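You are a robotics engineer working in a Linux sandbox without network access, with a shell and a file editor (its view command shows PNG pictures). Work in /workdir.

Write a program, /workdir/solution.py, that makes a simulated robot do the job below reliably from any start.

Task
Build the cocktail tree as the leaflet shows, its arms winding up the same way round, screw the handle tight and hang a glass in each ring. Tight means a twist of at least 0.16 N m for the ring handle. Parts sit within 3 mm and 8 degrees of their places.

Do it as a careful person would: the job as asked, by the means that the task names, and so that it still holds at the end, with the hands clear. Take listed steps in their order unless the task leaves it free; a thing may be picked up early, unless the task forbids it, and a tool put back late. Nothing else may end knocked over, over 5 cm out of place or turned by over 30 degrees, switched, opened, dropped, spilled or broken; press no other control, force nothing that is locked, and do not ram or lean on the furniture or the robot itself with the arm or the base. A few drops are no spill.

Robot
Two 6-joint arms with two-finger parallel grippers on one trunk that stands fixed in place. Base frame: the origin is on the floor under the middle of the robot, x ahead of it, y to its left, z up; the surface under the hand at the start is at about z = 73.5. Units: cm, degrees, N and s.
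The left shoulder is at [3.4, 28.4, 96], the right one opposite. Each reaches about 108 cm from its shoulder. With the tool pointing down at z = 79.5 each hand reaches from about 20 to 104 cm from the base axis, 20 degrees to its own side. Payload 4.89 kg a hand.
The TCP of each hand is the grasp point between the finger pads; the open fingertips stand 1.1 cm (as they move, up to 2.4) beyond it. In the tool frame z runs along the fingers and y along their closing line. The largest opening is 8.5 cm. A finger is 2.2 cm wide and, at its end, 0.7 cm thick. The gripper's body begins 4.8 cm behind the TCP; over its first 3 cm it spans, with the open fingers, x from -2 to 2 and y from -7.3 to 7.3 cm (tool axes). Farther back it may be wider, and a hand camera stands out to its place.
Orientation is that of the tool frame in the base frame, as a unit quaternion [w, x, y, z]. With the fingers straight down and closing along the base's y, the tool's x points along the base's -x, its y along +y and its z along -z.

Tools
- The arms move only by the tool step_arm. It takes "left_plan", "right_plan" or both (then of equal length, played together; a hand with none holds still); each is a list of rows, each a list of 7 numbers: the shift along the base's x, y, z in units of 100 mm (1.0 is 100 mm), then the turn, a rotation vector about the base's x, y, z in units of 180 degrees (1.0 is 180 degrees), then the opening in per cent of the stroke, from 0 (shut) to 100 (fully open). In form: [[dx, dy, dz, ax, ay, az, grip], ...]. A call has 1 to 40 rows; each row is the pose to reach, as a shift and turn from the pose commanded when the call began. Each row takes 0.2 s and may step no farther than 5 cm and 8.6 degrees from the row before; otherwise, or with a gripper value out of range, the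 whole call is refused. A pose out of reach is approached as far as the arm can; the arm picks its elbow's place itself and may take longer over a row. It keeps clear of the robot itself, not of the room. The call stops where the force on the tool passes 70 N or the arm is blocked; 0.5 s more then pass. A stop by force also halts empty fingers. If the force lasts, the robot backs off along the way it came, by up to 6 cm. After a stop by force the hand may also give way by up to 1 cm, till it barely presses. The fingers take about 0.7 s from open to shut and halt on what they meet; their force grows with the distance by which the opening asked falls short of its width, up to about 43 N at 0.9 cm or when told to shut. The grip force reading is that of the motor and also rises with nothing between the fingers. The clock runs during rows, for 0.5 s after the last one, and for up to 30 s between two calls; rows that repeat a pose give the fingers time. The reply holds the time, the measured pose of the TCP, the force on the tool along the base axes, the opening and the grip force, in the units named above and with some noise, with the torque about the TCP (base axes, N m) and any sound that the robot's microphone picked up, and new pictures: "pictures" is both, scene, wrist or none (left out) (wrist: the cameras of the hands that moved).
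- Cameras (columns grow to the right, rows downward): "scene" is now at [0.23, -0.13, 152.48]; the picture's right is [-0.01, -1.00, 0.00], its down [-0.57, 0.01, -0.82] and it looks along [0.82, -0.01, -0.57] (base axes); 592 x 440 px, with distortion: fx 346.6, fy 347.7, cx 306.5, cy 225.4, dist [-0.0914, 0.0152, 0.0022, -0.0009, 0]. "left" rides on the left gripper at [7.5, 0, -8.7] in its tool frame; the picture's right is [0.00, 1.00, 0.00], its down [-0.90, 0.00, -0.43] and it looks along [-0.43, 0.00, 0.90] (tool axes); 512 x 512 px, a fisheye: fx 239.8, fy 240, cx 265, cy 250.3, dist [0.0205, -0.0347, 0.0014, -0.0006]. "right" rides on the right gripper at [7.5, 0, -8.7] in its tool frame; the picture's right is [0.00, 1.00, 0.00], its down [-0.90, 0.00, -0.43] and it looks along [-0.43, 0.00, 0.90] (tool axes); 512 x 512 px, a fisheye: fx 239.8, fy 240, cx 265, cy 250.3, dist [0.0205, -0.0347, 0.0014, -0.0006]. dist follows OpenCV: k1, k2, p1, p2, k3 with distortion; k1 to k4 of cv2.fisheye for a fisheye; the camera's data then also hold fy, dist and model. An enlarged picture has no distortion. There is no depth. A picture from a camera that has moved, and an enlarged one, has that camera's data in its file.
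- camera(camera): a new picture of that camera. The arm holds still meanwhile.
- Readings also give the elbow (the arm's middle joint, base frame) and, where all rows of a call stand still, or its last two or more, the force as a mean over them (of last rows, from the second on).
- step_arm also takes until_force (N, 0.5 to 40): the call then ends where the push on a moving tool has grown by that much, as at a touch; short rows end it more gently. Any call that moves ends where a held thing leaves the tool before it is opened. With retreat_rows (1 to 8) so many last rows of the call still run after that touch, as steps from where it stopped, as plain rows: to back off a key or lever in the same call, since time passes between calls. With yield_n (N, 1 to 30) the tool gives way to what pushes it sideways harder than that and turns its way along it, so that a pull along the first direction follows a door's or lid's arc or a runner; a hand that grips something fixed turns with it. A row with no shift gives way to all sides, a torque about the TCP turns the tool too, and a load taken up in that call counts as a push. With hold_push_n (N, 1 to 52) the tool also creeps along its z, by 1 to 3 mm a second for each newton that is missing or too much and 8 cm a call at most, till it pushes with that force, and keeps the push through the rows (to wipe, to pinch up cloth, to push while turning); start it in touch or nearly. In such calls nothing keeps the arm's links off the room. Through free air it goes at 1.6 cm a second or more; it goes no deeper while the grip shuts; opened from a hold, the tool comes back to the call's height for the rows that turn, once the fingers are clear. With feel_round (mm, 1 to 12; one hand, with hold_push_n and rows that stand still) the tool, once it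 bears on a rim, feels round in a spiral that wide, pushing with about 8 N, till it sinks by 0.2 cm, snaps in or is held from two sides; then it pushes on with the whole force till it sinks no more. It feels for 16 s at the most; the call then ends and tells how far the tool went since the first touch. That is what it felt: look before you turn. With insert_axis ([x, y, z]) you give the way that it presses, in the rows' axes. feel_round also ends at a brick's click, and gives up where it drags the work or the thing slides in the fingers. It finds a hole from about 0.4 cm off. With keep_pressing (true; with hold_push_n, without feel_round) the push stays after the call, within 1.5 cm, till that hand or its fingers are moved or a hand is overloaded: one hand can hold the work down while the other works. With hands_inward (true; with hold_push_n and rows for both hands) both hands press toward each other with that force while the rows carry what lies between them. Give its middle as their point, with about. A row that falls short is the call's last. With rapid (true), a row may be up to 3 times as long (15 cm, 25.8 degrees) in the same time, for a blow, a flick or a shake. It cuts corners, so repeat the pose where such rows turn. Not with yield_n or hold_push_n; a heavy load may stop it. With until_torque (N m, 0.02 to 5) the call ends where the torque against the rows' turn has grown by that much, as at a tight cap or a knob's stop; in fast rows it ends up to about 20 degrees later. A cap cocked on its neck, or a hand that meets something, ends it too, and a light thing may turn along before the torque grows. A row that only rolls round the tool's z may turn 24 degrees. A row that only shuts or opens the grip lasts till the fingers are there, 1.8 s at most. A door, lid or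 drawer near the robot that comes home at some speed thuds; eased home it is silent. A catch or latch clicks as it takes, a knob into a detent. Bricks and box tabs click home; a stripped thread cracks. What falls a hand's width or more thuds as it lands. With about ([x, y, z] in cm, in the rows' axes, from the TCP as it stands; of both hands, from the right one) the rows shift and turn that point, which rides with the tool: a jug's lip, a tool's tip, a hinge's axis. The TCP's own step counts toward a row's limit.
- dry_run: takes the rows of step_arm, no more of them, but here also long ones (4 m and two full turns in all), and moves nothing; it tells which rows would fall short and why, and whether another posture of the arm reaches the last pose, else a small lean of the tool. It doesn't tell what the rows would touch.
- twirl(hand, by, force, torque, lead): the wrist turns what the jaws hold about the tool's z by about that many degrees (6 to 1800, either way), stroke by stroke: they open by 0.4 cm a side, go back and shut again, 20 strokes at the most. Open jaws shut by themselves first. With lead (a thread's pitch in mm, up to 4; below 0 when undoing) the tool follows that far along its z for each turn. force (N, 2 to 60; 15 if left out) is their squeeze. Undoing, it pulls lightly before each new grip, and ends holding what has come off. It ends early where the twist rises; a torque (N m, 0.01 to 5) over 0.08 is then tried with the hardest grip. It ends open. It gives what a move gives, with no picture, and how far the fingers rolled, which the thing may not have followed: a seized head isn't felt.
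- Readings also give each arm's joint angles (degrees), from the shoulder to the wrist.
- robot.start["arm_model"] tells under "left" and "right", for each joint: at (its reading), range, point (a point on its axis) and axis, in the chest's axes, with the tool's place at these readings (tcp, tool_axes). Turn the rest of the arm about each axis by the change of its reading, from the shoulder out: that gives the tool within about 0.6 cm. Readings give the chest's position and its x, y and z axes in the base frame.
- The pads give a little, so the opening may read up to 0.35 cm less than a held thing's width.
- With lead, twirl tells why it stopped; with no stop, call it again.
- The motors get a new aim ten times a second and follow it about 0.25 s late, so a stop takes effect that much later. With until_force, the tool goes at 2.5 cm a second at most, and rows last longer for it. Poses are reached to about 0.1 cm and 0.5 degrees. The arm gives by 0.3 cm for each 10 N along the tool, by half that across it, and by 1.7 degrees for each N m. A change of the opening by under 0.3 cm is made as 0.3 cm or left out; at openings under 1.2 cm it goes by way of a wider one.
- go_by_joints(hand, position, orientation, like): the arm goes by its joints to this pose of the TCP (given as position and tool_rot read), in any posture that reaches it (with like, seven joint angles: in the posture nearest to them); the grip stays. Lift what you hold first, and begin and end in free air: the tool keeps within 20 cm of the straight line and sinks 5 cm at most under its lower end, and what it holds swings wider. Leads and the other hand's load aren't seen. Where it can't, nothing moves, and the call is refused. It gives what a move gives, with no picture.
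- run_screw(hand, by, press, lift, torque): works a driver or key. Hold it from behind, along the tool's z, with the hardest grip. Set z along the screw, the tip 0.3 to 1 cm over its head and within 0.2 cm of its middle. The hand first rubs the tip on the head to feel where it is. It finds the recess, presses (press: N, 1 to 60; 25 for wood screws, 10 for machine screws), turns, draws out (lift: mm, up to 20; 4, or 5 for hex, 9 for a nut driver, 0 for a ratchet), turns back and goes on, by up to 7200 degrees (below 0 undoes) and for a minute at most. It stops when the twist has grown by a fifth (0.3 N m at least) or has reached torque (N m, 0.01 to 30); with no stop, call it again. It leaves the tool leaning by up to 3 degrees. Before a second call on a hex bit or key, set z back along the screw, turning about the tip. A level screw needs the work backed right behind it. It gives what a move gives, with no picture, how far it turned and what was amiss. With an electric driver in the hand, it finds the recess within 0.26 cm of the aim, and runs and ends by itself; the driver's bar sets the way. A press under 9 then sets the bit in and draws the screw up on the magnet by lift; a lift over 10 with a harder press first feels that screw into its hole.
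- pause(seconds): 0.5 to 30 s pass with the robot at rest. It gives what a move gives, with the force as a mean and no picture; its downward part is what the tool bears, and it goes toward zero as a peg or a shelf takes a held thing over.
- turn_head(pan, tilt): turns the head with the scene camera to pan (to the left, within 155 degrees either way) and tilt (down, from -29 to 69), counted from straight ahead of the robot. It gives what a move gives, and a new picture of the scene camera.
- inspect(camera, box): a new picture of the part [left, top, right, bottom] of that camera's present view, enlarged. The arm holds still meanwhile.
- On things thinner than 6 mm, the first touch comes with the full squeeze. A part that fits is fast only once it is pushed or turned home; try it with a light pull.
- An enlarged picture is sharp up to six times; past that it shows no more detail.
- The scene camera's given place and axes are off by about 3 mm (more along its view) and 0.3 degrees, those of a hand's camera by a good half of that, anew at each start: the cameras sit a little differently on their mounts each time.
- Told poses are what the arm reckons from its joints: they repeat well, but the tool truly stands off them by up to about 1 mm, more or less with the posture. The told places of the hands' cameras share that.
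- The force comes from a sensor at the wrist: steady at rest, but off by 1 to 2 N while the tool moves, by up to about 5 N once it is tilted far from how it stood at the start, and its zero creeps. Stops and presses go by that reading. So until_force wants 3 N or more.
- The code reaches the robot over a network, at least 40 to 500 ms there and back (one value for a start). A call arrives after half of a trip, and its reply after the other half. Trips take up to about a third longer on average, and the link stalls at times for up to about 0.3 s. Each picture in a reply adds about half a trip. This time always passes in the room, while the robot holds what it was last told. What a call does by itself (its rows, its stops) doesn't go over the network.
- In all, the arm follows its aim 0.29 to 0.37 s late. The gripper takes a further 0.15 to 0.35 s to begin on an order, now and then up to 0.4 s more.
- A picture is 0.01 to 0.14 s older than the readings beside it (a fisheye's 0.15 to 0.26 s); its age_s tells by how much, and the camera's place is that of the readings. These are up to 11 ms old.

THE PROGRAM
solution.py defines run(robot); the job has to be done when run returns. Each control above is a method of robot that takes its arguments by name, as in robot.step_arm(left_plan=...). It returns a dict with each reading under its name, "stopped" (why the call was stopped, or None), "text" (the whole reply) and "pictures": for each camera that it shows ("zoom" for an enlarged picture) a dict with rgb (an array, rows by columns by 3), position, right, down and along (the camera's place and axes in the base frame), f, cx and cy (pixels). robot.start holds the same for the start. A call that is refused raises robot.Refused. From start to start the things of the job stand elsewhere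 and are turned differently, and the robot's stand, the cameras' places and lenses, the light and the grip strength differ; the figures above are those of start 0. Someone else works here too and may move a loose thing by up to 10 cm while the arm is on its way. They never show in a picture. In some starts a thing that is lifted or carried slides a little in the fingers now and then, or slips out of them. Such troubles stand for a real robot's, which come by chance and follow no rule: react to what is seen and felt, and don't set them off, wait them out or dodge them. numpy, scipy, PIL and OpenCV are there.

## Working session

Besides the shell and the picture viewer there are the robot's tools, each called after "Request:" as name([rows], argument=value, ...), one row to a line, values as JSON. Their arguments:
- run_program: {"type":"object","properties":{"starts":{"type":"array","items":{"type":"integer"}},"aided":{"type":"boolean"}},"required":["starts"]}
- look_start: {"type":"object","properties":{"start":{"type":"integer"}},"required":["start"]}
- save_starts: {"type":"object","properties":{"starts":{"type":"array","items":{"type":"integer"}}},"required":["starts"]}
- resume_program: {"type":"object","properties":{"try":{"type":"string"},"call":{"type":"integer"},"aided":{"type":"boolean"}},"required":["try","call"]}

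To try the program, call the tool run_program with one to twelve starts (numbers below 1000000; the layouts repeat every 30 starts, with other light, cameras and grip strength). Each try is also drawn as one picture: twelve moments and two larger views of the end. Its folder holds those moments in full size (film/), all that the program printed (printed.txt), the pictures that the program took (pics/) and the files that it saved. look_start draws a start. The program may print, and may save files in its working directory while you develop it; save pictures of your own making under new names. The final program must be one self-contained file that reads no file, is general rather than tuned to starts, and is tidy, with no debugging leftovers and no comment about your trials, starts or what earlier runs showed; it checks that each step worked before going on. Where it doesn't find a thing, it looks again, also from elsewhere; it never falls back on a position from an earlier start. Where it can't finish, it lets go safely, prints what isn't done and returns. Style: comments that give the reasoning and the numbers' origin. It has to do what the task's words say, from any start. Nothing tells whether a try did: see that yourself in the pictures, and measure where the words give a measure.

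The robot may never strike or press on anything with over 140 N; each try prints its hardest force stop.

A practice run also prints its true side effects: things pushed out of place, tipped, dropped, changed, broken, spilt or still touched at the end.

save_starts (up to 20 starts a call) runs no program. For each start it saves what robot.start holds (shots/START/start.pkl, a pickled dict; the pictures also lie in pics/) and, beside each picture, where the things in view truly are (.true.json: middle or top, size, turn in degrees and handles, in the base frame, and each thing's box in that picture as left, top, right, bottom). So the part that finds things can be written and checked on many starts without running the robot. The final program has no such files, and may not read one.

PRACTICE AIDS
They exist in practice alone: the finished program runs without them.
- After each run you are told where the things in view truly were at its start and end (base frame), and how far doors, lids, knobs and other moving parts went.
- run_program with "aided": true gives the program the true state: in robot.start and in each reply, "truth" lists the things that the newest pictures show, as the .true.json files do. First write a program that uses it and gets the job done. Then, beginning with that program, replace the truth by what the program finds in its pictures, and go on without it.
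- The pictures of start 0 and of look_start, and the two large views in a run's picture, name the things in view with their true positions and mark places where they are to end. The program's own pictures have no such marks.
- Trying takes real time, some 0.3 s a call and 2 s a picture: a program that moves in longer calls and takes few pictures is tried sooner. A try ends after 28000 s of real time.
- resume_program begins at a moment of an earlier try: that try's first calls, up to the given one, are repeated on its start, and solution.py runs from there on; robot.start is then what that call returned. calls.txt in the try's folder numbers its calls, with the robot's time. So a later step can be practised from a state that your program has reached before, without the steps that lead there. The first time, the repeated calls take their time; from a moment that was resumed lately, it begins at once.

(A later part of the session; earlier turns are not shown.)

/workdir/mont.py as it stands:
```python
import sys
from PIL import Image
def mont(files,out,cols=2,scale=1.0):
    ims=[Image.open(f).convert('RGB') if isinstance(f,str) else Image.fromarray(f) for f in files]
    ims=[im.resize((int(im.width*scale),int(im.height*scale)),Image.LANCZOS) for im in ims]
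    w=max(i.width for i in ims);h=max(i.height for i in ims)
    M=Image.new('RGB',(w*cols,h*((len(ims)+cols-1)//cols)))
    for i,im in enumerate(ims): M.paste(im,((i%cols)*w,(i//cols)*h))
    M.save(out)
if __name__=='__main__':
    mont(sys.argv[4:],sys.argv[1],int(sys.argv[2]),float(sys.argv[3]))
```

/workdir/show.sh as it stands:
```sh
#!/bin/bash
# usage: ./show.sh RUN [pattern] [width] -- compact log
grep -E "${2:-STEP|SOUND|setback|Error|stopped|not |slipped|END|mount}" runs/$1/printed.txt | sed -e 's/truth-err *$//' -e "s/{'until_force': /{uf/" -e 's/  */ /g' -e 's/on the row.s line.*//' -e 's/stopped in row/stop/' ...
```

```bash
cd /workdir && echo 31; ./show.sh 023_start31 "c3(8[1-9]|9[0-9])|c40[0-3]|c35[0-9] |c34[5-9] " 150; echo 34; ./show.sh 023_start34 "c2(5[3-9]|6[0-9]|7[0-2])" 150; echo 32;  ./show.sh 023_start32 "SEE post|c33[0-9]|c34[0-3]|SEE tree|SEE ring arm" 130
```

```text
31
 c345 r [ 90.82 -27.88 84.58 -54. 15. ] n4 {uf4.0} e[ 0.04 -0.04 -0. ] F[-0.3 0.5 -0.1] T[-0.06 -0.05 0.03] w7.61/0 
 c346 r [ 90.82 -27.88 84.58 -54. 15. ] n2 e[ 0.03 -0.04 0.01] F[-0.3 0.1 0.3] T[ 0. -0.04 0.03] w5.11/18 
 c347 r [ 90.82 -27.88 89.18 -54. 15. ] n2 e[ 0.01 -0.03 -0.05] F[-0.3 0.4 -0.6] T[-0.07 -0.03 0.01] w5.11/18 
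 c348 r [76.4 8.6 96.74 24. 15.11] n29 e[-0.03 -0.01 -0.02] F[ 0.1 0. -1.1] T[ 0.02 -0.02 -0.01] w5.11/18 
 c349 SEE glass [76.36 8.55 86.28] yaw 78.0 tilt 0.2 score 0.48 moved [-0.04 -0.03 -0.31] 0.0 
 c350 SEE ring [76.29 8.59 84.74] yaw -169.0 tilt 0.0 score 0.70 moved [-0.13 -0.02 0.13] 0.0 
 c351 r [76.31 8.61 97.18 24. 15.11] n1 e[-0.05 -0.02 -0.01] F[-0.8 0.1 -1. ] T[ 0. -0.11 -0.02] w5.11/17 
 c352 r [76.31 8.61 88.13 24. 15.11] n12 {uf4.0} e[ 0.05 -0.01 7.58] F[-0.1 -0.1 0.4] T[0.02 0.01 0.01] w5.11/18 stop 4  FORCE; 
 c353 r [76.31 8.61 88.13 24. 15.11] n10 {uf4.0} e[ 0.04 -0.01 7.58] F[-0.3 0.7 0.8] T[-0.08 -0.05 -0.04] w5.11/18 stop 2  FORCE; 
 c354 r [76.31 8.61 97.18 24. 15.11] n1 e[-0.05 -0.03 -0.12] F[-0.4 0.4 -1.3] T[-0.05 -0.09 -0.03] w5.11/18 
 c355 r [76.31 8.61 97.18 24. 15.11] n4 e[0.01 0.08 0.12] F[-0.7 0.4 -1.4] T[-0.03 -0.13 -0.03] w5.11/18 
 c356 SEE glass [76.83 8.9 86.54] yaw 78.1 tilt 0.6 score 0.55 moved [ 0.5 0.23 -0.31] 0.0 
 c357 SEE ring [76.28 8.59 84.75] yaw -169.0 tilt 0.0 score 0.74 moved [-0.01 0. 0.01] 0.0 
 c358 r [75.8 8.38 97.51 24. 15.11] n1 e[ 0.01 0.01 -0.06] F[ 0.2 1.1 -1.3] T[-0.11 0. -0.02] w5.11/17 
 c359 r [75.8 8.38 88.46 24. 15.11] n12 {uf4.0} e[0.1 0.01 0.91] F[1. 0.5 0.1] T[-0.02 -0.09 0. ] w5.11/18 stop 12  FORCE; 
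 c381 SEE glass [83.68 1.63 81.11] yaw -0.0 tilt 0.7 score 0.76 moved [-0.09 -0.07 -0.08] -0.0 
 c382 r [ 48. -56.01 104.01 0. 0. ] n21 e[0. 0.03 0. ] F[ 0.4 -0.3 0.1] T[0.04 0.05 0.01] w7.61/0 
 c385 STOCK 1.2s gla(81.4,-18.5|0.62) gla(81.4,-28.5|0.60)
 c386 r [ 80.86 -18.24 89.16 -24. 45. ] n21 e[ 0.05 -0.02 0. ] F[-0.4 -0.2 0.8] T[0.06 0.06 0.05] w7.61/0 
 c387 SEE glass [ 81.31 -18.45 74.46] yaw 0.0 tilt 0.0 score 0.76 moved [-0.14 0.05 -0. ] 0.0 
 c388 r [ 80.72 -18.19 87.16 -24. 45. ] n1 e[ 0.01 -0.04 -0.02] F[0. 0.1 0.4] T[0.03 0.07 0.04] w7.61/0 
 c389 r [ 80.72 -18.19 84.56 -24. 45. ] n4 {uf4.0} e[-0.01 0.04 -0.01] F[-0.8 0.7 0.1] T[-0.04 -0.04 -0.02] w7.61/0 
 c390 r [ 80.72 -18.19 84.56 -24. 45. ] n2 e[-0.01 0.04 -0.02] F[-0.8 0.5 -0.1] T[ 0. -0.06 0. ] w5.28/20 
 c391 r [ 80.72 -18.19 89.16 -24. 45. ] n2 e[0.02 0.02 0.04] F[ 0.2 0.3 -0.4] T[-0.06 0. -0.03] w4.51/0 
 c392 r [ 92.26 6.01 102.69 72. 45.02] n32 e[-11.52 -24.17 -13.49] F[-0.4 0.3 -0.2] T[-0.04 -0.05 0. ] w4.56/0 stop 1  the held thing left the tool; t
 c393 r [ 80.74 -18.16 89.2 -23.91 45.02] n2 e[ 0. 0. -0.01] F[-0.3 0.5 -0.4] T[-0.07 -0.06 -0.03] w4.56/0 
 c394 r [ 80.74 -18.16 89.2 -23.91 45.02] n2 e[ 0. -0.01 -0.01] F[-0.4 0.7 -0.3] T[-0.09 -0.05 -0.05] w7.63/0 
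 c395 r [ 76.79 -16.42 94.01 -23.91 45.02] n3 e[-0.04 0.02 -0.06] F[ 0.4 0.4 -0.3] T[-0.01 0.02 -0.02] w7.63/0 
 c396 r [ 48. -56.01 104.01 0. 0. ] n21 e[-0.03 -0.01 0.05] F[-0.6 1.1 0.3] T[-0.15 -0.1 0. ] w7.63/0 
 c397 SEE tree [84.78 10.22 74.46] yaw -168.9 score 0.81 was [84.76 10.23 74.46] -169.0 7.2s
 c400 STOCK 1.2s gla(81.4,-18.3|0.62) gla(81.5,-28.5|0.61)
 c403 STOCK 1.2s gla(81.4,-18.3|0.62) gla(81.5,-28.5|0.60)
34
 c253 r [ 48. -56.02 104.01 0. 0. ] n23 e[ 0. 0.04 -0.09] F[-0.5 -0.5 0.2] T[ 0.09 -0.05 0.01] w5.80/0 
 c256 STOCK 2.7s han(69.1,44.0|0.67) gla(91.3,-28.3|0.60) gla(72.4,-23.2|0.60) gla(81.5,-18.6|0.59) gla(91.2,-18.1|0.59) gla(81.7,-28.9|0.56)
 c257 l [69.15 44.03 85.66 91.05 0. ] n19 e[ 0.01 0. -0.02] F[ 0.3 -0.5 0.4] T[0.06 0.05 0.01] w4.84/0 
 c258 SEE ring handle [69.74 43.53 74.39] yaw 90.3 tilt 0.0 score 0.74 moved [ 0.59 -0.49 0. ] -0.8 
 c259 l [69.74 43.53 83.66 90.26 0. ] n1 e[-0.02 -0. -0. ] F[-0.2 -0.6 0.5] T[ 0.08 -0.03 0.01] w4.84/0 
 c260 l [69.74 43.53 77.31 90.26 0. ] n8 {uf4.0} e[-0.01 -0.04 0.03] F[ 0.2 -0.3 0.3] T[0.06 0.03 0.01] w4.84/0 
 c261 l [69.74 43.53 77.31 90.26 0. ] n2 e[-0.01 -0.04 0.05] F[ 0.2 -0.3 0.2] T[0.07 0. 0.02] w2.59/42 
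 c262 l [69.74 43.53 85.66 90.26 0. ] n4 e[-0.04 0.01 -0.04] F[-0.6 0. -0.7] T[ 0.02 -0.11 -0.02] w0.00/32 stop 4  the held thing left the tool; the c
 c263 l [69.7 43.54 85.62 90.49 -0.08] n2 e[0.03 0. 0. ] F[-0.4 -0.1 -0.5] T[ 0.03 -0.07 -0.03] w0.00/32 
 c264 l [69.7 43.54 85.62 90.49 -0.08] n2 e[0.03 0. 0. ] F[-0.4 -0.2 -0.1] T[ 0.06 -0.04 -0.02] w4.80/0 
 c265 l [69.69 43.55 95.97 90.49 -0.08] n5 e[-0.03 -0.02 0.04] F[-0.4 -0.3 -0.4] T[ 0.05 -0.07 -0.02] w4.80/0 
 c266 l [ 48. 55.98 104.01 -0. 0. ] n16 e[ 0.01 -0.05 -0.01] F[ 0.4 -0.9 0.4] T[ 0.16 0.06 -0.01] w4.80/0 
 c267 SEE tree [84.7 10.5 74.39] yaw -162.3 score 0.69 was [84.57 10.23 74.39] -162.7 7.4s
 c270 STOCK 2.7s han(67.9,43.7|0.55) gla(91.3,-28.3|0.60) gla(72.4,-23.2|0.60) gla(81.5,-18.6|0.60) gla(91.2,-18.1|0.58) gla(81.6,-28.8|0.55)
32
 c54 SEE post [87.25 9.17 74.37] yaw -18.0 tilt 0.0 score 0.69 moved [-0.02 -0.18 0. ] -18.0 
 c75 SEE post [84.58 10.4 74.37] yaw -162.4 tilt 0.0 score 0.74 moved [-0.2 0.21 0. ] -0.4 
 c94 SEE post [84.73 10.33 74.37] yaw -162.1 tilt 0.0 score 0.54 moved [ 0.15 -0.07 0. ] 0.3 
 c112 SEE post [84.7 10.34 74.37] yaw -162.3 tilt 0.0 score 0.68 moved [-0.03 0.01 0. ] -0.2 
 c131 SEE post [84.74 10.36 74.37] yaw -162.2 tilt 0.0 score 0.71 moved [0.04 0.03 0. ] 0.1 
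 c148 SEE post [84.56 10.37 74.37] yaw -162.3 tilt 0.0 score 0.52 moved [-0.19 0. 0. ] -0.1 
 c167 SEE post [84.75 10.37 74.37] yaw -162.2 tilt 0.0 score 0.70 moved [0.19 0. 0. ] 0.1 
 c184 SEE post [84.74 10.31 74.37] yaw -162.4 tilt 0.0 score 0.68 moved [-0.01 -0.06 0. ] -0.2 
 c201 SEE post [84.8 10.37 74.37] yaw -156.9 tilt 0.0 score 0.56 moved [ 0.05 0.06 -0. ] 5.5 
 c208 SEE post [84.71 10.33 74.37] yaw -162.2 tilt 0.0 score 0.72 moved [-0.09 -0.04 0. ] -5.4 
 c225 SEE post [84.73 10.32 74.37] yaw -162.3 tilt 0.0 score 0.59 moved [ 0.02 -0.01 0. ] -0.1 
 c242 SEE post [84.75 10.34 74.37] yaw -162.2 tilt 0.0 score 0.49 moved [0.02 0.02 0. ] 0.1 
 c260 SEE post [84.58 10.37 74.37] yaw -161.9 tilt 0.0 score 0.66 moved [-0.16 0.03 0. ] 0.3 
 c278 SEE post [84.74 10.38 74.37] yaw -161.9 tilt 0.0 score 0.72 moved [0.16 0.01 0. ] -0.0 
 c330 SCREW -180 -> [ 84.9 10.38 102.48 -121.85 0.32] F[ 3.3 -1.1 0.4] T[-0.01 -0.23 0.06] 
 c331 l [ 84.9 10.38 102.48 -121.85 0.32] n2 e[-0.11 0.03 0.01] F[-0.1 -1. -0.2] T[ 0.15 -0.01 -0.04] w6.84/0 
 c333 l [ 84.74 10.38 102.47 58.15 0. ] n26 e[-0. 0. 0.01] F[-0.1 -1.4 0.4] T[ 0.21 -0.01 -0.04] w6.84/0 
 c334 l [ 84.74 10.38 102.47 58.15 0. ] n2 e[ 0.03 -0.02 0.1 ] F[ 3.3 -1.9 2.1] T[ 0.17 -0.08 -0.02] w2.56/25 
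 c335 SCREW -180 -> [ 84.75 10.18 102.52 19.34 0.06] F[ 1.3 -4.4 -0.4] T[ 0.17 -0.04 -0.09] stop 10  the torque grew by the amount
 c336 l [ 84.75 10.18 102.52 19.34 0.06] n2 e[0. 0.16 0.07] F[ 0.1 -1.3 0.2] T[ 0.19 0. -0.04] w6.84/0 
 c337 l [ 84.74 10.38 102.42 19.34 0. ] n1 e[-0. 0.06 0.04] F[ 0.4 -1. -0.1] T[ 0.16 0.06 -0.04] w6.84/0 
 c338 l [ 84.74 10.38 102.42 19.34 0. ] n2 e[ 0.02 -0.22 0.04] F[ 1.4 -4.3 1.3] T[ 0.1 -0.02 -0.04] w2.56/26 
 c339 SCREW -26 -> [ 84.66 10.31 102.42 -6.07 -0.45] F[-3.1 -0.9 0.2] T[0.13 0.09 0.05] 
 c340 l [ 84.66 10.31 102.42 -6.07 -0.45] n2 e[ 0.04 0.01 -0.04] F[ 0.3 -0.7 0. ] T[ 0.12 0.05 -0.03] w6.88/0 
 c341 l [ 48.01 56.02 104.02 -0. 0. ] n20 e[ 0. 0.05 -0.01] F[-0.1 -0.8 0.5] T[ 0.14 -0.01 -0.04] w6.88/0 
 c342 SEE tree [84.4 10.68 74.37] yaw 174.1 score 0.60 was [84.74 10.38 74.37] -161.9 7.5s
 c361 SEE tree [83.63 10.49 74.37] yaw 163.9 score 0.66 was [84.74 10.38 74.37] 174.1 7.2s
 c383 SEE tree [81.99 10.53 74.37] yaw 147.5 score 0.74 was [83.63 10.49 74.37] 163.9 6.9s
 c402 SEE tree [82. 10.53 74.37] yaw 147.5 score 0.75 was [81.99 10.53 74.37] 147.5 6.5s
 c412 SEE tree [82. 10.54 74.37] yaw 147.5 score 0.75 was [81.99 10.53 74.37] 147.5 6.2s
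 c457 SEE tree [81.99 10.53 74.37] yaw 147.4 score 0.74 was [81.99 10.53 74.37] 147.5 5.8s
```

```bash
cd /workdir && head -60 runs/023_start31/printed.txt | grep -E "STOCK|not seen" | cut -c1-600; head -60 runs/023_start32/printed.txt | grep -E "STOCK|not seen" | cut -c1-600;  head -60 runs/023_start33/printed.txt | grep -E "STOCK|not seen" | cut -c1-600; for s in 31 32 33 34; do grep -c STOCK runs/023_start$s/printed.txt; done; grep -n "left the tool" -r runs/023_*/printed.txt | cut -c1-200
```

```text
  c7 STOCK 16.1s bas(87.7,9.0|0.66) sle(90.7,-4.5|0.71) arm(88.1,37.5|0.64) arm(79.1,37.5|0.63) arm(82.2,22.5|0.61) arm(73.1,22.5|0.61) arm(91.1,22.5|0.61) han(70.1,43.5|0.67) spa(83.1,-10.5|0.67) spa(83.1,-4.0|0.66) spa(76.1,-10.5|0.66) spa(76.1,-4.0|0.65) gla(72.7,-23.0|0.63) gla(81.7,-18.6|0.59) gla(81.8,-28.6|0.59) gla(91.3,-18.1|0.59) gla(91.1,-28.1|0.58)
  c23 STOCK 1.8s col(90.4,-10.8|0.83)
  c66 STOCK 9.9s sle(90.5,-4.4|0.73) arm(87.9,37.6|0.63) arm(78.9,37.6|0.62) arm(81.9,22.6|0.62) arm(90.9,22.6|0.62) arm(72.9,22.6|0.61) han(69.9,43.6|0.66) col(90.4,-11.0|0.71) spa(82.9,-10.4|0.68) spa(82.9,-3.9|0.68) spa(75.9,-10.4|0.67) spa(75.9,-3.9|0.67) gla(72.5,-23.0|0.58) gla(90.9,-28.0|0.57) gla(91.0,-18.0|0.56) gla(81.5,-18.5|0.56) gla(81.5,-28.5|0.54)
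  c7 STOCK 15.1s bas(88.3,8.8|0.67) sle(91.5,-4.9|0.71) arm(89.0,37.7|0.65) arm(79.9,37.7|0.64) arm(73.7,22.6|0.62) arm(82.8,22.6|0.62) arm(92.0,22.5|0.61) han(70.7,43.7|0.68) spa(83.8,-4.4|0.68) spa(83.7,-11.0|0.68) spa(76.6,-11.0|0.67) spa(76.7,-4.4|0.67) gla(73.2,-23.6|0.63) gla(82.3,-19.1|0.61) gla(82.3,-29.3|0.61) gla(92.1,-18.6|0.60) gla(91.9,-28.7|0.59)
  c23 STOCK 1.8s col(90.4,-10.9|0.82)
  c66 STOCK 10.3s sle(90.4,-4.3|0.74) arm(87.9,38.3|0.63) arm(78.8,38.3|0.63) arm(91.0,23.1|0.62) arm(81.8,23.1|0.62) arm(72.7,23.1|0.61) han(69.7,44.3|0.67) col(90.3,-10.9|0.73) spa(82.7,-10.4|0.70) spa(82.7,-3.8|0.70) spa(75.6,-10.4|0.69) spa(75.6,-3.8|0.69) gla(81.3,-18.6|0.59) gla(72.2,-23.0|0.58) gla(81.3,-28.7|0.58) gla(90.9,-28.2|0.58) gla(91.0,-18.1|0.58)
  c7 STOCK 16.9s bas(87.6,9.3|0.67) sle(90.6,-4.2|0.73) arm(88.0,37.8|0.65) arm(79.0,37.8|0.64) arm(82.0,22.8|0.63) arm(73.0,22.8|0.63) arm(91.0,22.8|0.62) han(70.0,43.7|0.68) spa(83.1,-10.2|0.69) spa(83.1,-3.7|0.69) spa(76.1,-10.3|0.68) spa(76.1,-3.8|0.68) gla(72.7,-22.8|0.62) gla(81.7,-18.3|0.61) gla(91.2,-17.7|0.61) gla(91.2,-27.7|0.60) gla(81.7,-28.3|0.58)
  c23 STOCK 2.2s col(90.6,-11.0|0.81)
  c66 STOCK 10.3s sle(90.3,-4.4|0.75) arm(87.6,37.5|0.64) arm(90.7,22.6|0.64) arm(78.6,37.5|0.63) arm(81.7,22.6|0.63) arm(72.7,22.5|0.62) han(69.6,43.5|0.67) col(90.3,-10.9|0.73) spa(82.8,-10.4|0.70) spa(75.7,-4.0|0.69) spa(82.7,-3.9|0.69) spa(75.8,-10.5|0.69) gla(90.8,-27.9|0.58) gla(90.8,-17.9|0.57) gla(81.4,-18.5|0.57) gla(72.3,-23.0|0.57) gla(81.4,-28.5|0.55)
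31
26
27
27
runs/023_start31/printed.txt:357:  c392 r [ 92.26   6.01 102.69  72.    45.02] n32  e[-11.52 -24.17 -13.49] F[-0.4  0.3 -0.2] T[-0.04 -0.05  0.  ] w4.56/0 stopped in row 1 (right hand): the held thing
runs/023_start31/printed.txt:358:setback: the right hand was stopped: stopped in row 1 (right hand): the held thing left the tool; the commanded pose is now the measured one
runs/023_start34/printed.txt:249:  c262 l [69.74 43.53 85.66 90.26  0.  ] n4  e[-0.04  0.01 -0.04] F[-0.6  0.  -0.7] T[ 0.02 -0.11 -0.02] w0.00/32 stopped in row 4 (left hand): the held thing left the
runs/023_start34/printed.txt:250:setback: the left hand was stopped: stopped in row 4 (left hand): the held thing left the tool; the commanded pose is now the measured one
```

```bash
cd /workdir && ./show.sh 023_start31 "STOCK|STEP 1[89]" 150 | tail -22 | head -12;  ./show.sh 023_start31 "c36[0-9]|c37[0-9]" 150; ls runs/023_start31/pics | wc -l; ls runs/023_start31/film; tail -3 runs/023_start31/calls.txt; grep -il "thud" runs/023_*/*.txt
```

```text
 c229 STOCK 3.8s arm(72.9,22.6|0.60) han(69.9,43.6|0.65) col(90.4,-11.0|0.71) gla(91.0,-18.0|0.59) gla(81.5,-18.5|0.59) gla(90.9,-28.0|0.58) gla(81.4,
 c246 STOCK 3.0s han(69.9,43.6|0.65) col(90.4,-11.0|0.71) gla(81.5,-18.5|0.59) gla(90.9,-28.0|0.58) gla(81.5,-28.5|0.58) gla(91.0,-18.0|0.58) gla(101.
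 c265 STOCK 2.7s han(69.9,43.6|0.65) gla(91.0,-18.0|0.59) gla(81.5,-18.5|0.59) gla(90.9,-28.0|0.58) gla(81.5,-28.5|0.57) gla(101.3,-27.7|0.46)
STEP 18 hang_glass ring arm [call 338, clock 846, real 1460]
 c341 STOCK 1.7s gla(91.0,-18.0|0.59) gla(81.5,-18.5|0.58) gla(90.9,-28.0|0.58) gla(81.5,-28.5|0.57) gla(101.4,-27.7|0.45)
STEP 19 hang_glass ring arm [call 363, clock 894, real 1535]
 c367 STOCK 1.5s gla(81.4,-28.5|0.61) gla(91.0,-18.0|0.59) gla(81.5,-18.5|0.58)
 c385 STOCK 1.2s gla(81.4,-18.5|0.62) gla(81.4,-28.5|0.60)
 c400 STOCK 1.2s gla(81.4,-18.3|0.62) gla(81.5,-28.5|0.61)
 c403 STOCK 1.2s gla(81.4,-18.3|0.62) gla(81.5,-28.5|0.60)
 c421 STOCK 1.9s gla(81.5,-28.5|0.61)
 c439 STOCK 0.8s 
 c360 r [75.8 8.38 88.46 24. 15.11] n2 {uf4.0} e[0.08 0.05 0.94] F[2.2 1.4 0. ] T[ 0.01 -0.11 -0.03] w5.11/18 stop 2  FORCE; 
 c361 r [75.88 8.43 89.4 24.02 15.31] n2 e[-0.02 -0.09 -0.03] F[-0.6 0.2 -0.4] T[-0.02 -0.14 0.01] w7.68/0 
 c362 r [74.47 7.8 95.8 24.02 15.31] n3 e[-0.09 0. -0.06] F[-0.3 0.8 -0.8] T[-0.08 -0.08 -0.02] w7.68/0 
 c363 SEE glass [76.38 8.64 78.11] yaw -0.0 tilt 0.4 score 0.58 moved [ 0.1 0.05 -0.09] -0.0 
 c364 r [ 48. -56.01 104.01 0. 0. ] n19 e[-0.05 -0.03 0.01] F[-0.5 0.6 -0.2] T[-0.06 -0.08 -0.01] w7.68/0 
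 c367 STOCK 1.5s gla(81.4,-28.5|0.61) gla(91.0,-18.0|0.59) gla(81.5,-18.5|0.58)
 c368 r [ 90.98 -18.05 89.18 60. 15. ] n20 e[-0.02 -0.04 -0.02] F[-0.8 -0.1 0.2] T[ 0.01 -0.14 0. ] w7.68/0 
 c369 SEE glass [ 90.88 -17.94 74.46] yaw 0.0 tilt 0.0 score 0.85 moved [-0.14 0.06 0. ] 0.0 
 c370 r [ 90.85 -17.99 87.18 60. 15. ] n1 e[-0.02 0.03 -0.01] F[-0.2 0.3 0.1] T[-0.03 -0.03 0.01] w7.68/0 
 c371 r [ 90.85 -17.99 84.58 60. 15. ] n4 {uf4.0} e[-0.03 -0.03 0.02] F[-0.3 0.3 0.3] T[-0.02 -0.07 0.01] w7.68/0 
 c372 r [ 90.85 -17.99 84.58 60. 15. ] n2 e[-0.04 -0.03 0.04] F[-0.5 0.1 2.8] T[ 0.01 -0.07 0.02] w5.28/21 
 c373 r [ 90.85 -17.99 89.18 60. 15. ] n2 e[ 0.03 -0.03 -0.04] F[ 0.2 0.6 -0.9] T[-0.07 0. 0. ] w5.28/20 
 c374 r [83.7 1.7 99.77 72. 15.24] n16 e[-0.01 -0.04 -0.03] F[-1.3 0.3 -0.6] T[-0.02 -0.19 -0.06] w5.28/21 
 c375 SEE glass [83.77 1.66 89.59] yaw 12.0 tilt 0.2 score 0.78 moved [ 0.04 -0.08 0.02] 0.0 
 c376 SEE ring [83.77 1.7 87.74] yaw -169.0 tilt 0.0 score 0.58 moved [ 0.03 -0.1 0.13] 0.0 
 c377 r [83.69 1.67 99.89 72. 15.24] n1 e[-0.03 -0.02 0.02] F[-0.7 0.4 -0.5] T[-0.04 -0.12 -0.03] w5.28/21 
 c378 r [83.69 1.67 90.84 72. 15.24] n12 {uf4.0} e[-0. -0.01 0.43] F[0.3 0.9 0.2] T[-0.14 0.03 0.01] w5.28/21 stop 12  FORCE; 
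 c379 r [83.69 1.66 91.27 72.02 15.15] n2 e[0. 0. 0.04] F[0.1 0.6 0.8] T[-0.11 0.01 0. ] w7.61/0 
362
00_0s.png
01_41s.png
02_73s.png
03_113s.png
04_183s.png
05_248s.png
06_359s.png
07_456s.png
08_630s.png
09_876s.png
10_973s.png
11_1122s.png
472 1121.0 s inspect
473 1121.2 s inspect
474 1121.5 s inspect
```

```bash
cd /workdir && ./show.sh 023_start32 "c1(5[3-9]|6[0-9]|7[0-3])" 150;  ./show.sh 023_start33 "c33[5-9]|c34[0-4]" 150; python3 mont.py tmp/m.png 3 1.0 runs/023_start32/ov_342.jpg runs/023_start32/ov_361.jpg runs/023_start32/ov_383.jpg
```

```text
 c154 r [ 48.01 -55.98 104.02 0. 0. ] n30 e[0. 0.03 0.07] F[-0.1 0.5 -0.2] T[-0.06 -0.01 -0.01] w5.36/0 
 c157 STOCK 5.8s arm(78.8,38.3|0.62) arm(72.7,23.0|0.61) arm(90.9,23.0|0.61) han(69.7,44.3|0.66) col(90.3,-10.9|0.71) spa(75.6,-3.8|0.69) spa(75.6,-10
 c158 l [ 90.57 23.2 81.42 149.61 -34. ] n28 e[ 0.07 -0.03 0.03] F[-1.1 0.7 3.7] T[ 0.12 0.12 -0.07] w5.45/0 
 c159 SEE hub [90.7 22.69 74.37] yaw -125.2 tilt 0.0 score 0.84 moved [-0.23 -0.29 -0. ] -16.8 
 c160 l [ 90.42 23. 79.42 132.78 -34. ] n3 e[0.01 0.04 0.04] F[-0.1 1. 2.8] T[ 0.13 0.15 -0.09] w5.45/0 
 c161 l [ 90.42 23. 77.62 132.78 -34. ] n3 {uf4.0} e[0. 0. 0.03] F[-0.7 1.2 3.6] T[ 0.14 0.14 -0.05] w5.45/0 
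 c162 l [ 90.42 23. 77.62 132.78 -34. ] n2 e[0. 0.01 0.02] F[-1.1 1.5 3.3] T[ 0.1 0.09 -0.05] w3.16/26 
 c163 l [ 90.42 23. 81.42 132.78 -34. ] n2 e[-0.01 0.02 -0.04] F[-1. 1.1 2.2] T[ 0.11 0.05 -0.05] w3.16/26 
 c165 l [ 82.88 7.49 104.24 -120.3 -33.64] n45 e[-0.01 -0.02 -0.03] F[-1. 0.4 2. ] T[-0.28 -0.1 -0.1 ] w3.16/26 
 c166 SEE hub [ 83.1 8.09 100.94] yaw -18.6 tilt 0.2 score 0.91 moved [0.02 0.24 0.01] -0.2 
 c167 SEE post [84.75 10.37 74.37] yaw -162.2 tilt 0.0 score 0.70 moved [0.19 0. 0. ] 0.1 
 c168 l [ 84.51 9.75 104.23 -119.94 -33.64] n4 e[ 0.04 -0.01 -0.04] F[-0.5 -1.1 1.5] T[-0.09 -0.06 -0.01] w3.16/26 
 c169 l [ 84.51 9.75 93.28 -119.94 -33.64] n14 {uf7} e[-0.01 -0.01 0.51] F[-0.9 0.8 3.5] T[-0.31 -0.09 -0.12] w3.16/26 stop 14  FORCE; 
 c170 l [ 84.5 9.74 93.79 -119.71 -33.44] n2 e[ 0. 0. -0.01] F[-1.1 0.7 3. ] T[-0.33 -0.06 -0.11] w5.48/0 
 c171 l [ 83.05 7.22 98.72 -119.71 -33.44] n3 e[-0.01 -0.02 -0.02] F[-0.5 0. 2.4] T[-0.22 -0.02 -0.06] w5.48/0 
 c172 l [ 48.01 56.02 104.02 -0. 0. ] n25 e[0.01 0.01 0.02] F[ 0.3 -0.8 0.3] T[ 0.13 0.03 -0.02] w5.48/0 
 c335 l [ 84.67 10.28 102.27 56.72 0. ] n26 e[ 0.02 -0.01 0.01] F[ 0.3 -0.5 0.8] T[0.05 0.03 0.02] w6.81/0 
 c336 l [ 84.67 10.28 102.27 56.72 0. ] n2 e[-0.03 0.02 0.01] F[-1.8 1.1 0.5] T[0.04 0.05 0.03] w2.55/29 
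 c337 SCREW -180 -> [ 84.64 10.3 102.27 27.41 -0.22] F[-0.2 -0.7 0.8] T[ 0.13 -0.02 -0.07] stop 7  the torque grew by the amount asked; the
 c338 l [ 84.64 10.3 102.27 27.41 -0.22] n2 e[ 0. 0. -0.01] F[ 0. -0.6 0.8] T[ 0.07 -0.01 0.02] w6.88/0 
 c339 l [ 84.67 10.28 102.26 27.41 0. ] n1 e[-0.03 0.02 0.01] F[-0.2 -0.6 0.1] T[ 0.08 -0.03 0.02] w6.88/0 
 c340 l [ 84.67 10.28 102.26 27.41 0. ] n2 e[-0.02 0.03 0.06] F[-0.3 0.7 0.9] T[0.08 0.08 0.01] w2.55/29 
 c341 SCREW -26 -> [ 84.67 10.31 102.3 1.49 0. ] F[ 0.8 -0.8 0.2] T[0.1 0.09 0.1 ] 
 c342 l [ 84.67 10.31 102.3 1.49 0. ] n2 e[ 0. -0.01 0. ] F[ 0.7 -0.8 0.1] T[0.1 0.1 0.02] w6.85/0 
 c343 l [ 48. 56. 104.01 -0. 0. ] n20 e[-0.01 -0.02 -0.03] F[ 0.4 -0.1 -0.2] T[0. 0.05 0.02] w6.85/0 
 c344 SEE tree [84.51 10.24 74.31] yaw -164.8 score 0.81 was [84.67 10.28 74.31] -161.8 7.8s
```

View /workdir/tmp/m.png

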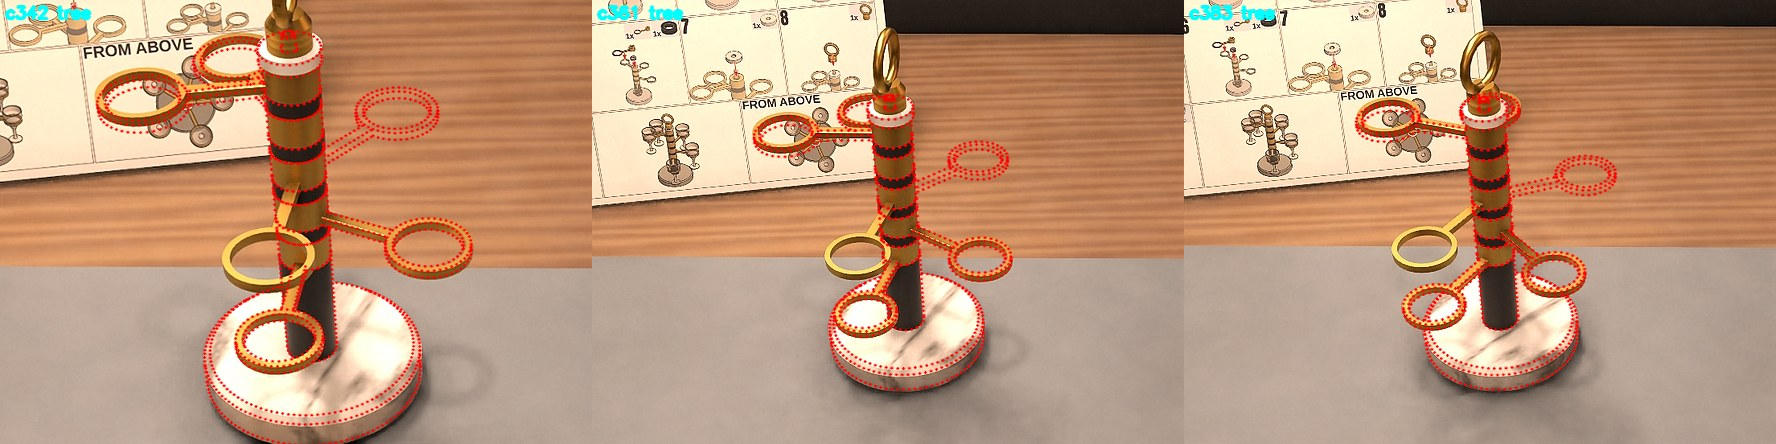

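```bash
cd /workdir && wc -l src/*.py && cat src/1_shapes.py
```

```text
  315 src/1_shapes.py
  227 src/2_vision.py
  327 src/3_motion.py
  559 src/4_job.py
 1428 total
"""Build the cocktail tree, screw its handle tight and hang the five glasses.

The leaflet's order, from the marble base up its five-sided post: the long sleeve, an arm
pointing at the builder, four times a short spacer and an arm a fifth of a turn further
counter-clockwise (seen from above), the top collar, the ring handle, a glass in each ring.

Things are found by fitting the outlines of their known shapes to the pictures: roughly with
the head camera, then closely with the camera of the hand that takes them.
Units: cm, degrees and N, in the robot's base frame.
"""
import itertools
from collections import Counter, namedtuple

import cv2
import numpy as np
from scipy.ndimage import map_coordinates
from scipy.spatial import cKDTree
from scipy.spatial.transform import Rotation

UP = np.array([0.0, 0.0, 1.0])


class Setback(Exception):
    """A step went wrong in a way that a fresh look and another attempt may mend."""


def unit(v):
    return v / np.maximum(np.linalg.norm(v, axis=-1, keepdims=True), 1e-9)


def heading(angle):
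    """Level unit vector(s) at this angle from the base's x."""
    a = np.radians(angle)
    return np.stack([np.cos(a), np.sin(a), np.zeros_like(a)], -1)


def bearing(v):
    return np.degrees(np.arctan2(v[1], v[0]))


def wrap(angle, period=360.0):
    return (angle + period / 2) % period - period / 2


def spin(angle):
    """Matrix of a turn about the vertical."""
    return Rotation.from_rotvec(UP * np.radians(angle)).as_matrix()


def level_distance(a, b):
    return np.linalg.norm((np.asarray(a) - b)[..., :2], axis=-1)


# ---------------------------------------------------------------------------------------------
# Shapes. A solid tells its edges as seen from an eye (points with tangents, `gap` apart), which
# points lie inside it (to hide edges), and points on its skin (to keep the hands clear of it).

SKIN_DEPTH = 0.025    # points this close under a surface count as outside: no edge hides itself


def line(a, b, gap):
    count = max(2, int(np.linalg.norm(b - a) / gap))
    share = (np.arange(count)[:, None] + 0.5) / count
    return a + (b - a) * share, np.tile(unit(b - a), (count, 1))


def pentagon(radius, z):
    """Corners (the first one twice) of a pentagon with a flat side towards +x."""
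    return radius * heading(36.0 + 72 * np.arange(6)) + UP * z


def loop(radius, z, five_sided, gap):
    if five_sided:
        return [line(a, b, gap) for a, b in itertools.pairwise(pentagon(radius, z))]
    angles = np.linspace(0, 360, max(8, int(2 * np.pi * radius / gap)), endpoint=False)
    return [(radius * heading(angles) + UP * z, heading(angles + 90))]


class Column:
    """Upright round or five-sided solid. Profile and bore list (radius, z) from the bottom up."""

    def __init__(self, profile, bore=(), five_sided=False, five_sided_bore=False, x=0.0):
        self.profile, self.bore = np.array(profile, float), np.array(bore, float)
        self.five_sided, self.five_sided_bore = five_sided, five_sided_bore
        self.centre = np.array([x, 0.0, 0.0])

    def edges(self, eye, gap):
        eye = eye - self.centre
        found = [e for r, z in self.profile for e in loop(r, z, self.five_sided, gap)]
        found += [e for r, z in self.bore for e in loop(r, z, self.five_sided_bore, gap)]
        for (r0, z0), (r1, z1) in itertools.pairwise(self.profile):
            if self.five_sided:
                sides = 36.0 + 72 * np.arange(5)
            else:
                # A cone's outline runs where the sight lines touch its section at eye level.
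                cosine = (r0 + (r1 - r0) * (eye[2] - z0) / (z1 - z0)) / (np.hypot(*eye[:2]) + 1e-6)
                half = np.degrees(np.arccos(np.clip(cosine, -1, 1)))
                sides = bearing(eye) + np.array([half, -half]) if abs(cosine) < 0.97 else []
            found += [line(r0 * heading(a) + UP * z0, r1 * heading(a) + UP * z1, gap) for a in sides]
        return [(points + self.centre, tangents) for points, tangents in found]

    def contains(self, points):
        points = points - self.centre
        z = points[..., 2]

        def radius(five_sided):
            if five_sided:
                return (points @ heading(72.0 * np.arange(5)).T).max(-1) / np.cos(np.radians(36))
            return np.hypot(points[..., 0], points[..., 1])

        outer = np.interp(z, self.profile[:, 1], self.profile[:, 0], left=0, right=0)
        inside = radius(self.five_sided) < outer - SKIN_DEPTH
        if len(self.bore):
            inner = np.interp(z, self.bore[:, 1], self.bore[:, 0])
            inside &= radius(self.five_sided_bore) > inner + SKIN_DEPTH
        return inside

    def skin(self):
        low, high = self.profile[[0, -1], 1]
        levels = np.linspace(low, high, 2 + int(high - low))
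        radii = np.interp(levels, self.profile[:, 1], self.profile[:, 0])
        return np.vstack([loop(r, z, False, 1.1)[0][0] for r, z in zip(radii, levels)]) + self.centre


class Bar:
    """Level bar along x, resting on z = 0."""

    def __init__(self, start, end, half_width, height):
        self.low, self.high = np.array([start, -half_width, 0]), np.array([end, half_width, height])

    def edges(self, eye, gap):
        return [line(np.array([self.low[0], y, z]), np.array([self.high[0], y, z]), gap)
                for y in (self.low[1], self.high[1]) for z in (0, self.high[2])]

    def contains(self, points):
        return ((points > self.low + SKIN_DEPTH) & (points < self.high - SKIN_DEPTH)).all(-1)

    def skin(self):
        return np.vstack([points for points, _ in self.edges(None, 1.0)])


class Hoop:
    """Ring of round wire, standing in the x-z plane."""

    def __init__(self, radius, wire, z):
        self.radius, self.wire, self.centre = radius, wire, UP * z

    def core(self, gap):
        points, tangents = loop(self.radius, 0, False, gap)[0]
        return points[:, [0, 2, 1]] + self.centre, tangents[:, [0, 2, 1]]

    def edges(self, eye, gap):
        points, tangents = self.core(gap)
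        sights = unit(points - eye)
        across = unit(np.cross(tangents, sights)) * self.wire
        found = [(points + across, tangents), (points - across, tangents)]
        # Seen edgewise, the ring ends in two round caps, where the wire runs along the sight line.
        along = (tangents * sights).sum(1)
        for end in (along.argmin(), along.argmax()):
            plane = np.array([unit(across[end]), np.cross(sights[end], unit(across[end]))])
            rim, rim_tangents = loop(self.wire, 0, False, gap)[0]
            found.append((points[end] + rim[:, :2] @ plane, rim_tangents[:, :2] @ plane))
        return found

    def contains(self, points):
        x, y, z = np.moveaxis(points - self.centre, -1, 0)
        return np.hypot(np.hypot(x, z) - self.radius, y) < self.wire - 2 * SKIN_DEPTH

    def skin(self):
        points, _ = self.core(1.0)
        return self.centre + (points - self.centre) * (1 + self.wire / self.radius)


class Fitted:
    """One solid of a part, in the frame of the whole that the part belongs to."""

    def __init__(self, solid, part):
        self.solid, self.part = solid, part

    def edges(self, eye, gap):
        return [(self.part.world(points), tangents @ self.part.rot.T)
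                for points, tangents in self.solid.edges(self.part.local(eye), gap)]

    def contains(self, points):
        return self.solid.contains(self.part.local(points))

    def skin(self):
        return self.part.world(self.solid.skin())


class Kind:
    """A kind of part; its origin is the middle of its underside.

    period: the turn after which it looks the same (0: round). width: across the grip.
    bite: how far below its top the fingertips reach. detail: the piece that close-ups show.
    """

    def __init__(self, name, solids, colour=None, period=0, width=0.0, bite=0.0, detail=None):
        self.name, self.solids, self.colour, self.period = name, solids, colour, period
        self.width, self.bite, self.detail = width, bite, detail or self
        self.skin = np.vstack([solid.skin() for solid in solids])
        low, high = self.skin.min(0), self.skin.max(0)
        self.height, self.middle = high[2], (low + high) / 2
        self.size = np.linalg.norm(self.skin - self.middle, axis=1).max()
        self.radius = solids[0].profile[:, 0].max()


# The kit's measures, read from enlarged pictures of the hand cameras.
BASE_HEIGHT = 2.65
POST_TOP = 23.7       # above the mat; the threaded stud begins here
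STUD_TOP = 25.9
POST_RADIUS = 0.855   # to its corners; the arms' holes are 0.03 wider, the spacers' 0.05
ARM_LENGTH = 8.5      # from the hub's axis to the middle of the ring
RING_HEIGHT = 0.5
GLASS_DROP = 7.05     # a glass's cone meets the ring's bore this far above its foot

STUD = Column([(0.385, POST_TOP), (0.385, STUD_TOP - 0.1), (0.29, STUD_TOP)])
ARM_HUB = Column([(1.6, 0), (1.6, 2)], [(0.885, 0), (0.885, 2)], five_sided_bore=True)
ARM_RING = Column([(2.55, 0), (2.55, RING_HEIGHT)], [(2.1, 0), (2.1, RING_HEIGHT)], x=ARM_LENGTH)

POST_END = Kind('post', [Column([(POST_RADIUS, POST_TOP - 0.5), (0.48, POST_TOP)], five_sided=True), STUD],
                period=72)
HUB = Kind('hub', [ARM_HUB, Bar(1.6, 2.6, 0.36, RING_HEIGHT)], period=360)

BASE = Kind('base', [Column([(7, 0.45), (7, 2.25), (6.6, BASE_HEIGHT)]),
                     Column([(0.8, BASE_HEIGHT), (0.8, POST_TOP - 0.4)]), STUD],
            'white', width=1.55, bite=5.2, detail=POST_END)
SLEEVE = Kind('long sleeve', [Column([(1.6, 0), (1.6, 7.5)], [(0.9, 7.38), (1.02, 7.5)])],
              'dark', width=3.2, bite=2.4)
SPACER = Kind('short spacer', [Column([(1.6, 0), (1.6, 1)], [(0.9, 0.12), (1.02, 1)])],
              'dark', width=3.2, bite=0.86)
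# The fingertips stay 0.2 above the spoke, so the hub can be taken from any side.
ARM = Kind('ring arm', [ARM_HUB, Bar(1.6, 6.0, 0.36, RING_HEIGHT), ARM_RING],
           'brass', period=360, width=3.2, bite=1.3, detail=HUB)
COLLAR = Kind('top collar', [Column([(1.8, 0), (1.8, 0.8)], [(0.44, 0.08), (0.47, 0.8)])],
              'white', width=3.6, bite=0.66)
# Taken by its round hub, which centres it; the ring stands edgewise between the fingers.
HANDLE = Kind('ring handle', [Column([(1.28, 0), (1.28, 1.48), (0.88, 2.17)]), Hoop(2.07, 0.39, 3.95)],
              'brass', period=180, width=2.6, bite=5.85)
FOOT = Kind('foot', [Column([(1.92, 0.1), (0.55, 0.55)]), Column([(0.37, 0.55), (0.37, 3.5)])])
GLASS = Kind('glass', [Column([(0.4, 3.5), (2.7, 8.3), (2.7, 10)], [(0, 3.8), (2.5, 10)]), *FOOT.solids],
             width=5.4, bite=2.1)
RING = Kind('ring', [Column(ARM_RING.profile, ARM_RING.bore)])

STACK = [SLEEVE, ARM] + [SPACER, ARM] * 4 + [COLLAR]
KIT = STACK + [HANDLE] + [GLASS] * 5


class Thing:
    """A part of some kind, at a place and turned by a rotation matrix."""

    def __init__(self, kind, place, rot=np.eye(3), score=0.0):
        self.kind, self.place, self.rot, self.score = kind, np.array(place, float), rot, score

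    @property
    def yaw(self):
        return bearing(self.rot[:, 0])

    @property
    def tilt(self):
        return np.degrees(np.arccos(min(1.0, self.rot[2, 2])))

    @property
    def middle(self):
        return self.world(self.kind.middle)

    @property
    def skin(self):
        return self.world(self.kind.skin)

    def world(self, points):
        return points @ self.rot.T + self.place

    def local(self, points):
        return (points - self.place) @ self.rot

    def shifted(self, shift):
        return Thing(self.kind, self.place + shift, self.rot, self.score)

    def carried(self, place, rot):
        """This thing, given in some frame, when that frame stands at place and rot."""
        return Thing(self.kind, rot @ self.place + place, rot @ self.rot, self.score)

    def seen_from(self, place, rot):
        """This thing in the frame that stands at place and rot."""
        return self.carried(-place @ rot, rot.T)

    def hides(self, points, eye):
        """Which points the eye cannot see for this thing."""
        sight = unit(eye - points)
        along = ((self.middle - points) * sight).sum(1)
        miss = np.linalg.norm(points + sight * along[:, None] - self.middle, axis=1)
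        near = (miss < self.kind.size + 0.5) & (along > -self.kind.size)
        hidden = np.zeros(len(points), bool)
        if near.any():
            # Fine steps next to the point, where its own body is, then even ones across the thing.
            across = along[near, None] + np.arange(-self.kind.size, self.kind.size, 0.25)
            close = np.tile([0.08, 0.16, 0.28], (near.sum(), 1))
            steps = np.hstack([close, np.maximum(across, 0.08)])
            probes = self.local(points[near, None] + sight[near, None] * steps[..., None])
            hidden[near] = np.any([solid.contains(probes).any(1) for solid in self.kind.solids], 0)
        return hidden

    def outline(self, eye, gap, others=()):
        """Points and tangents of the edges that the eye sees, with others in the way."""
        edges = [e for solid in self.kind.solids for e in solid.edges(self.local(eye), gap)]
        points = self.world(np.vstack([e[0] for e in edges]))
        tangents = np.vstack([e[1] for e in edges]) @ self.rot.T
        # An edge that runs along the sight line has no direction in the picture.
        seen = np.linalg.norm(np.cross(tangents, unit(points - eye)), axis=1) > 0.25
        for body in (self, *others):
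            seen[seen] = ~body.hides(points[seen], eye)
        return points[seen], tangents[seen]
```

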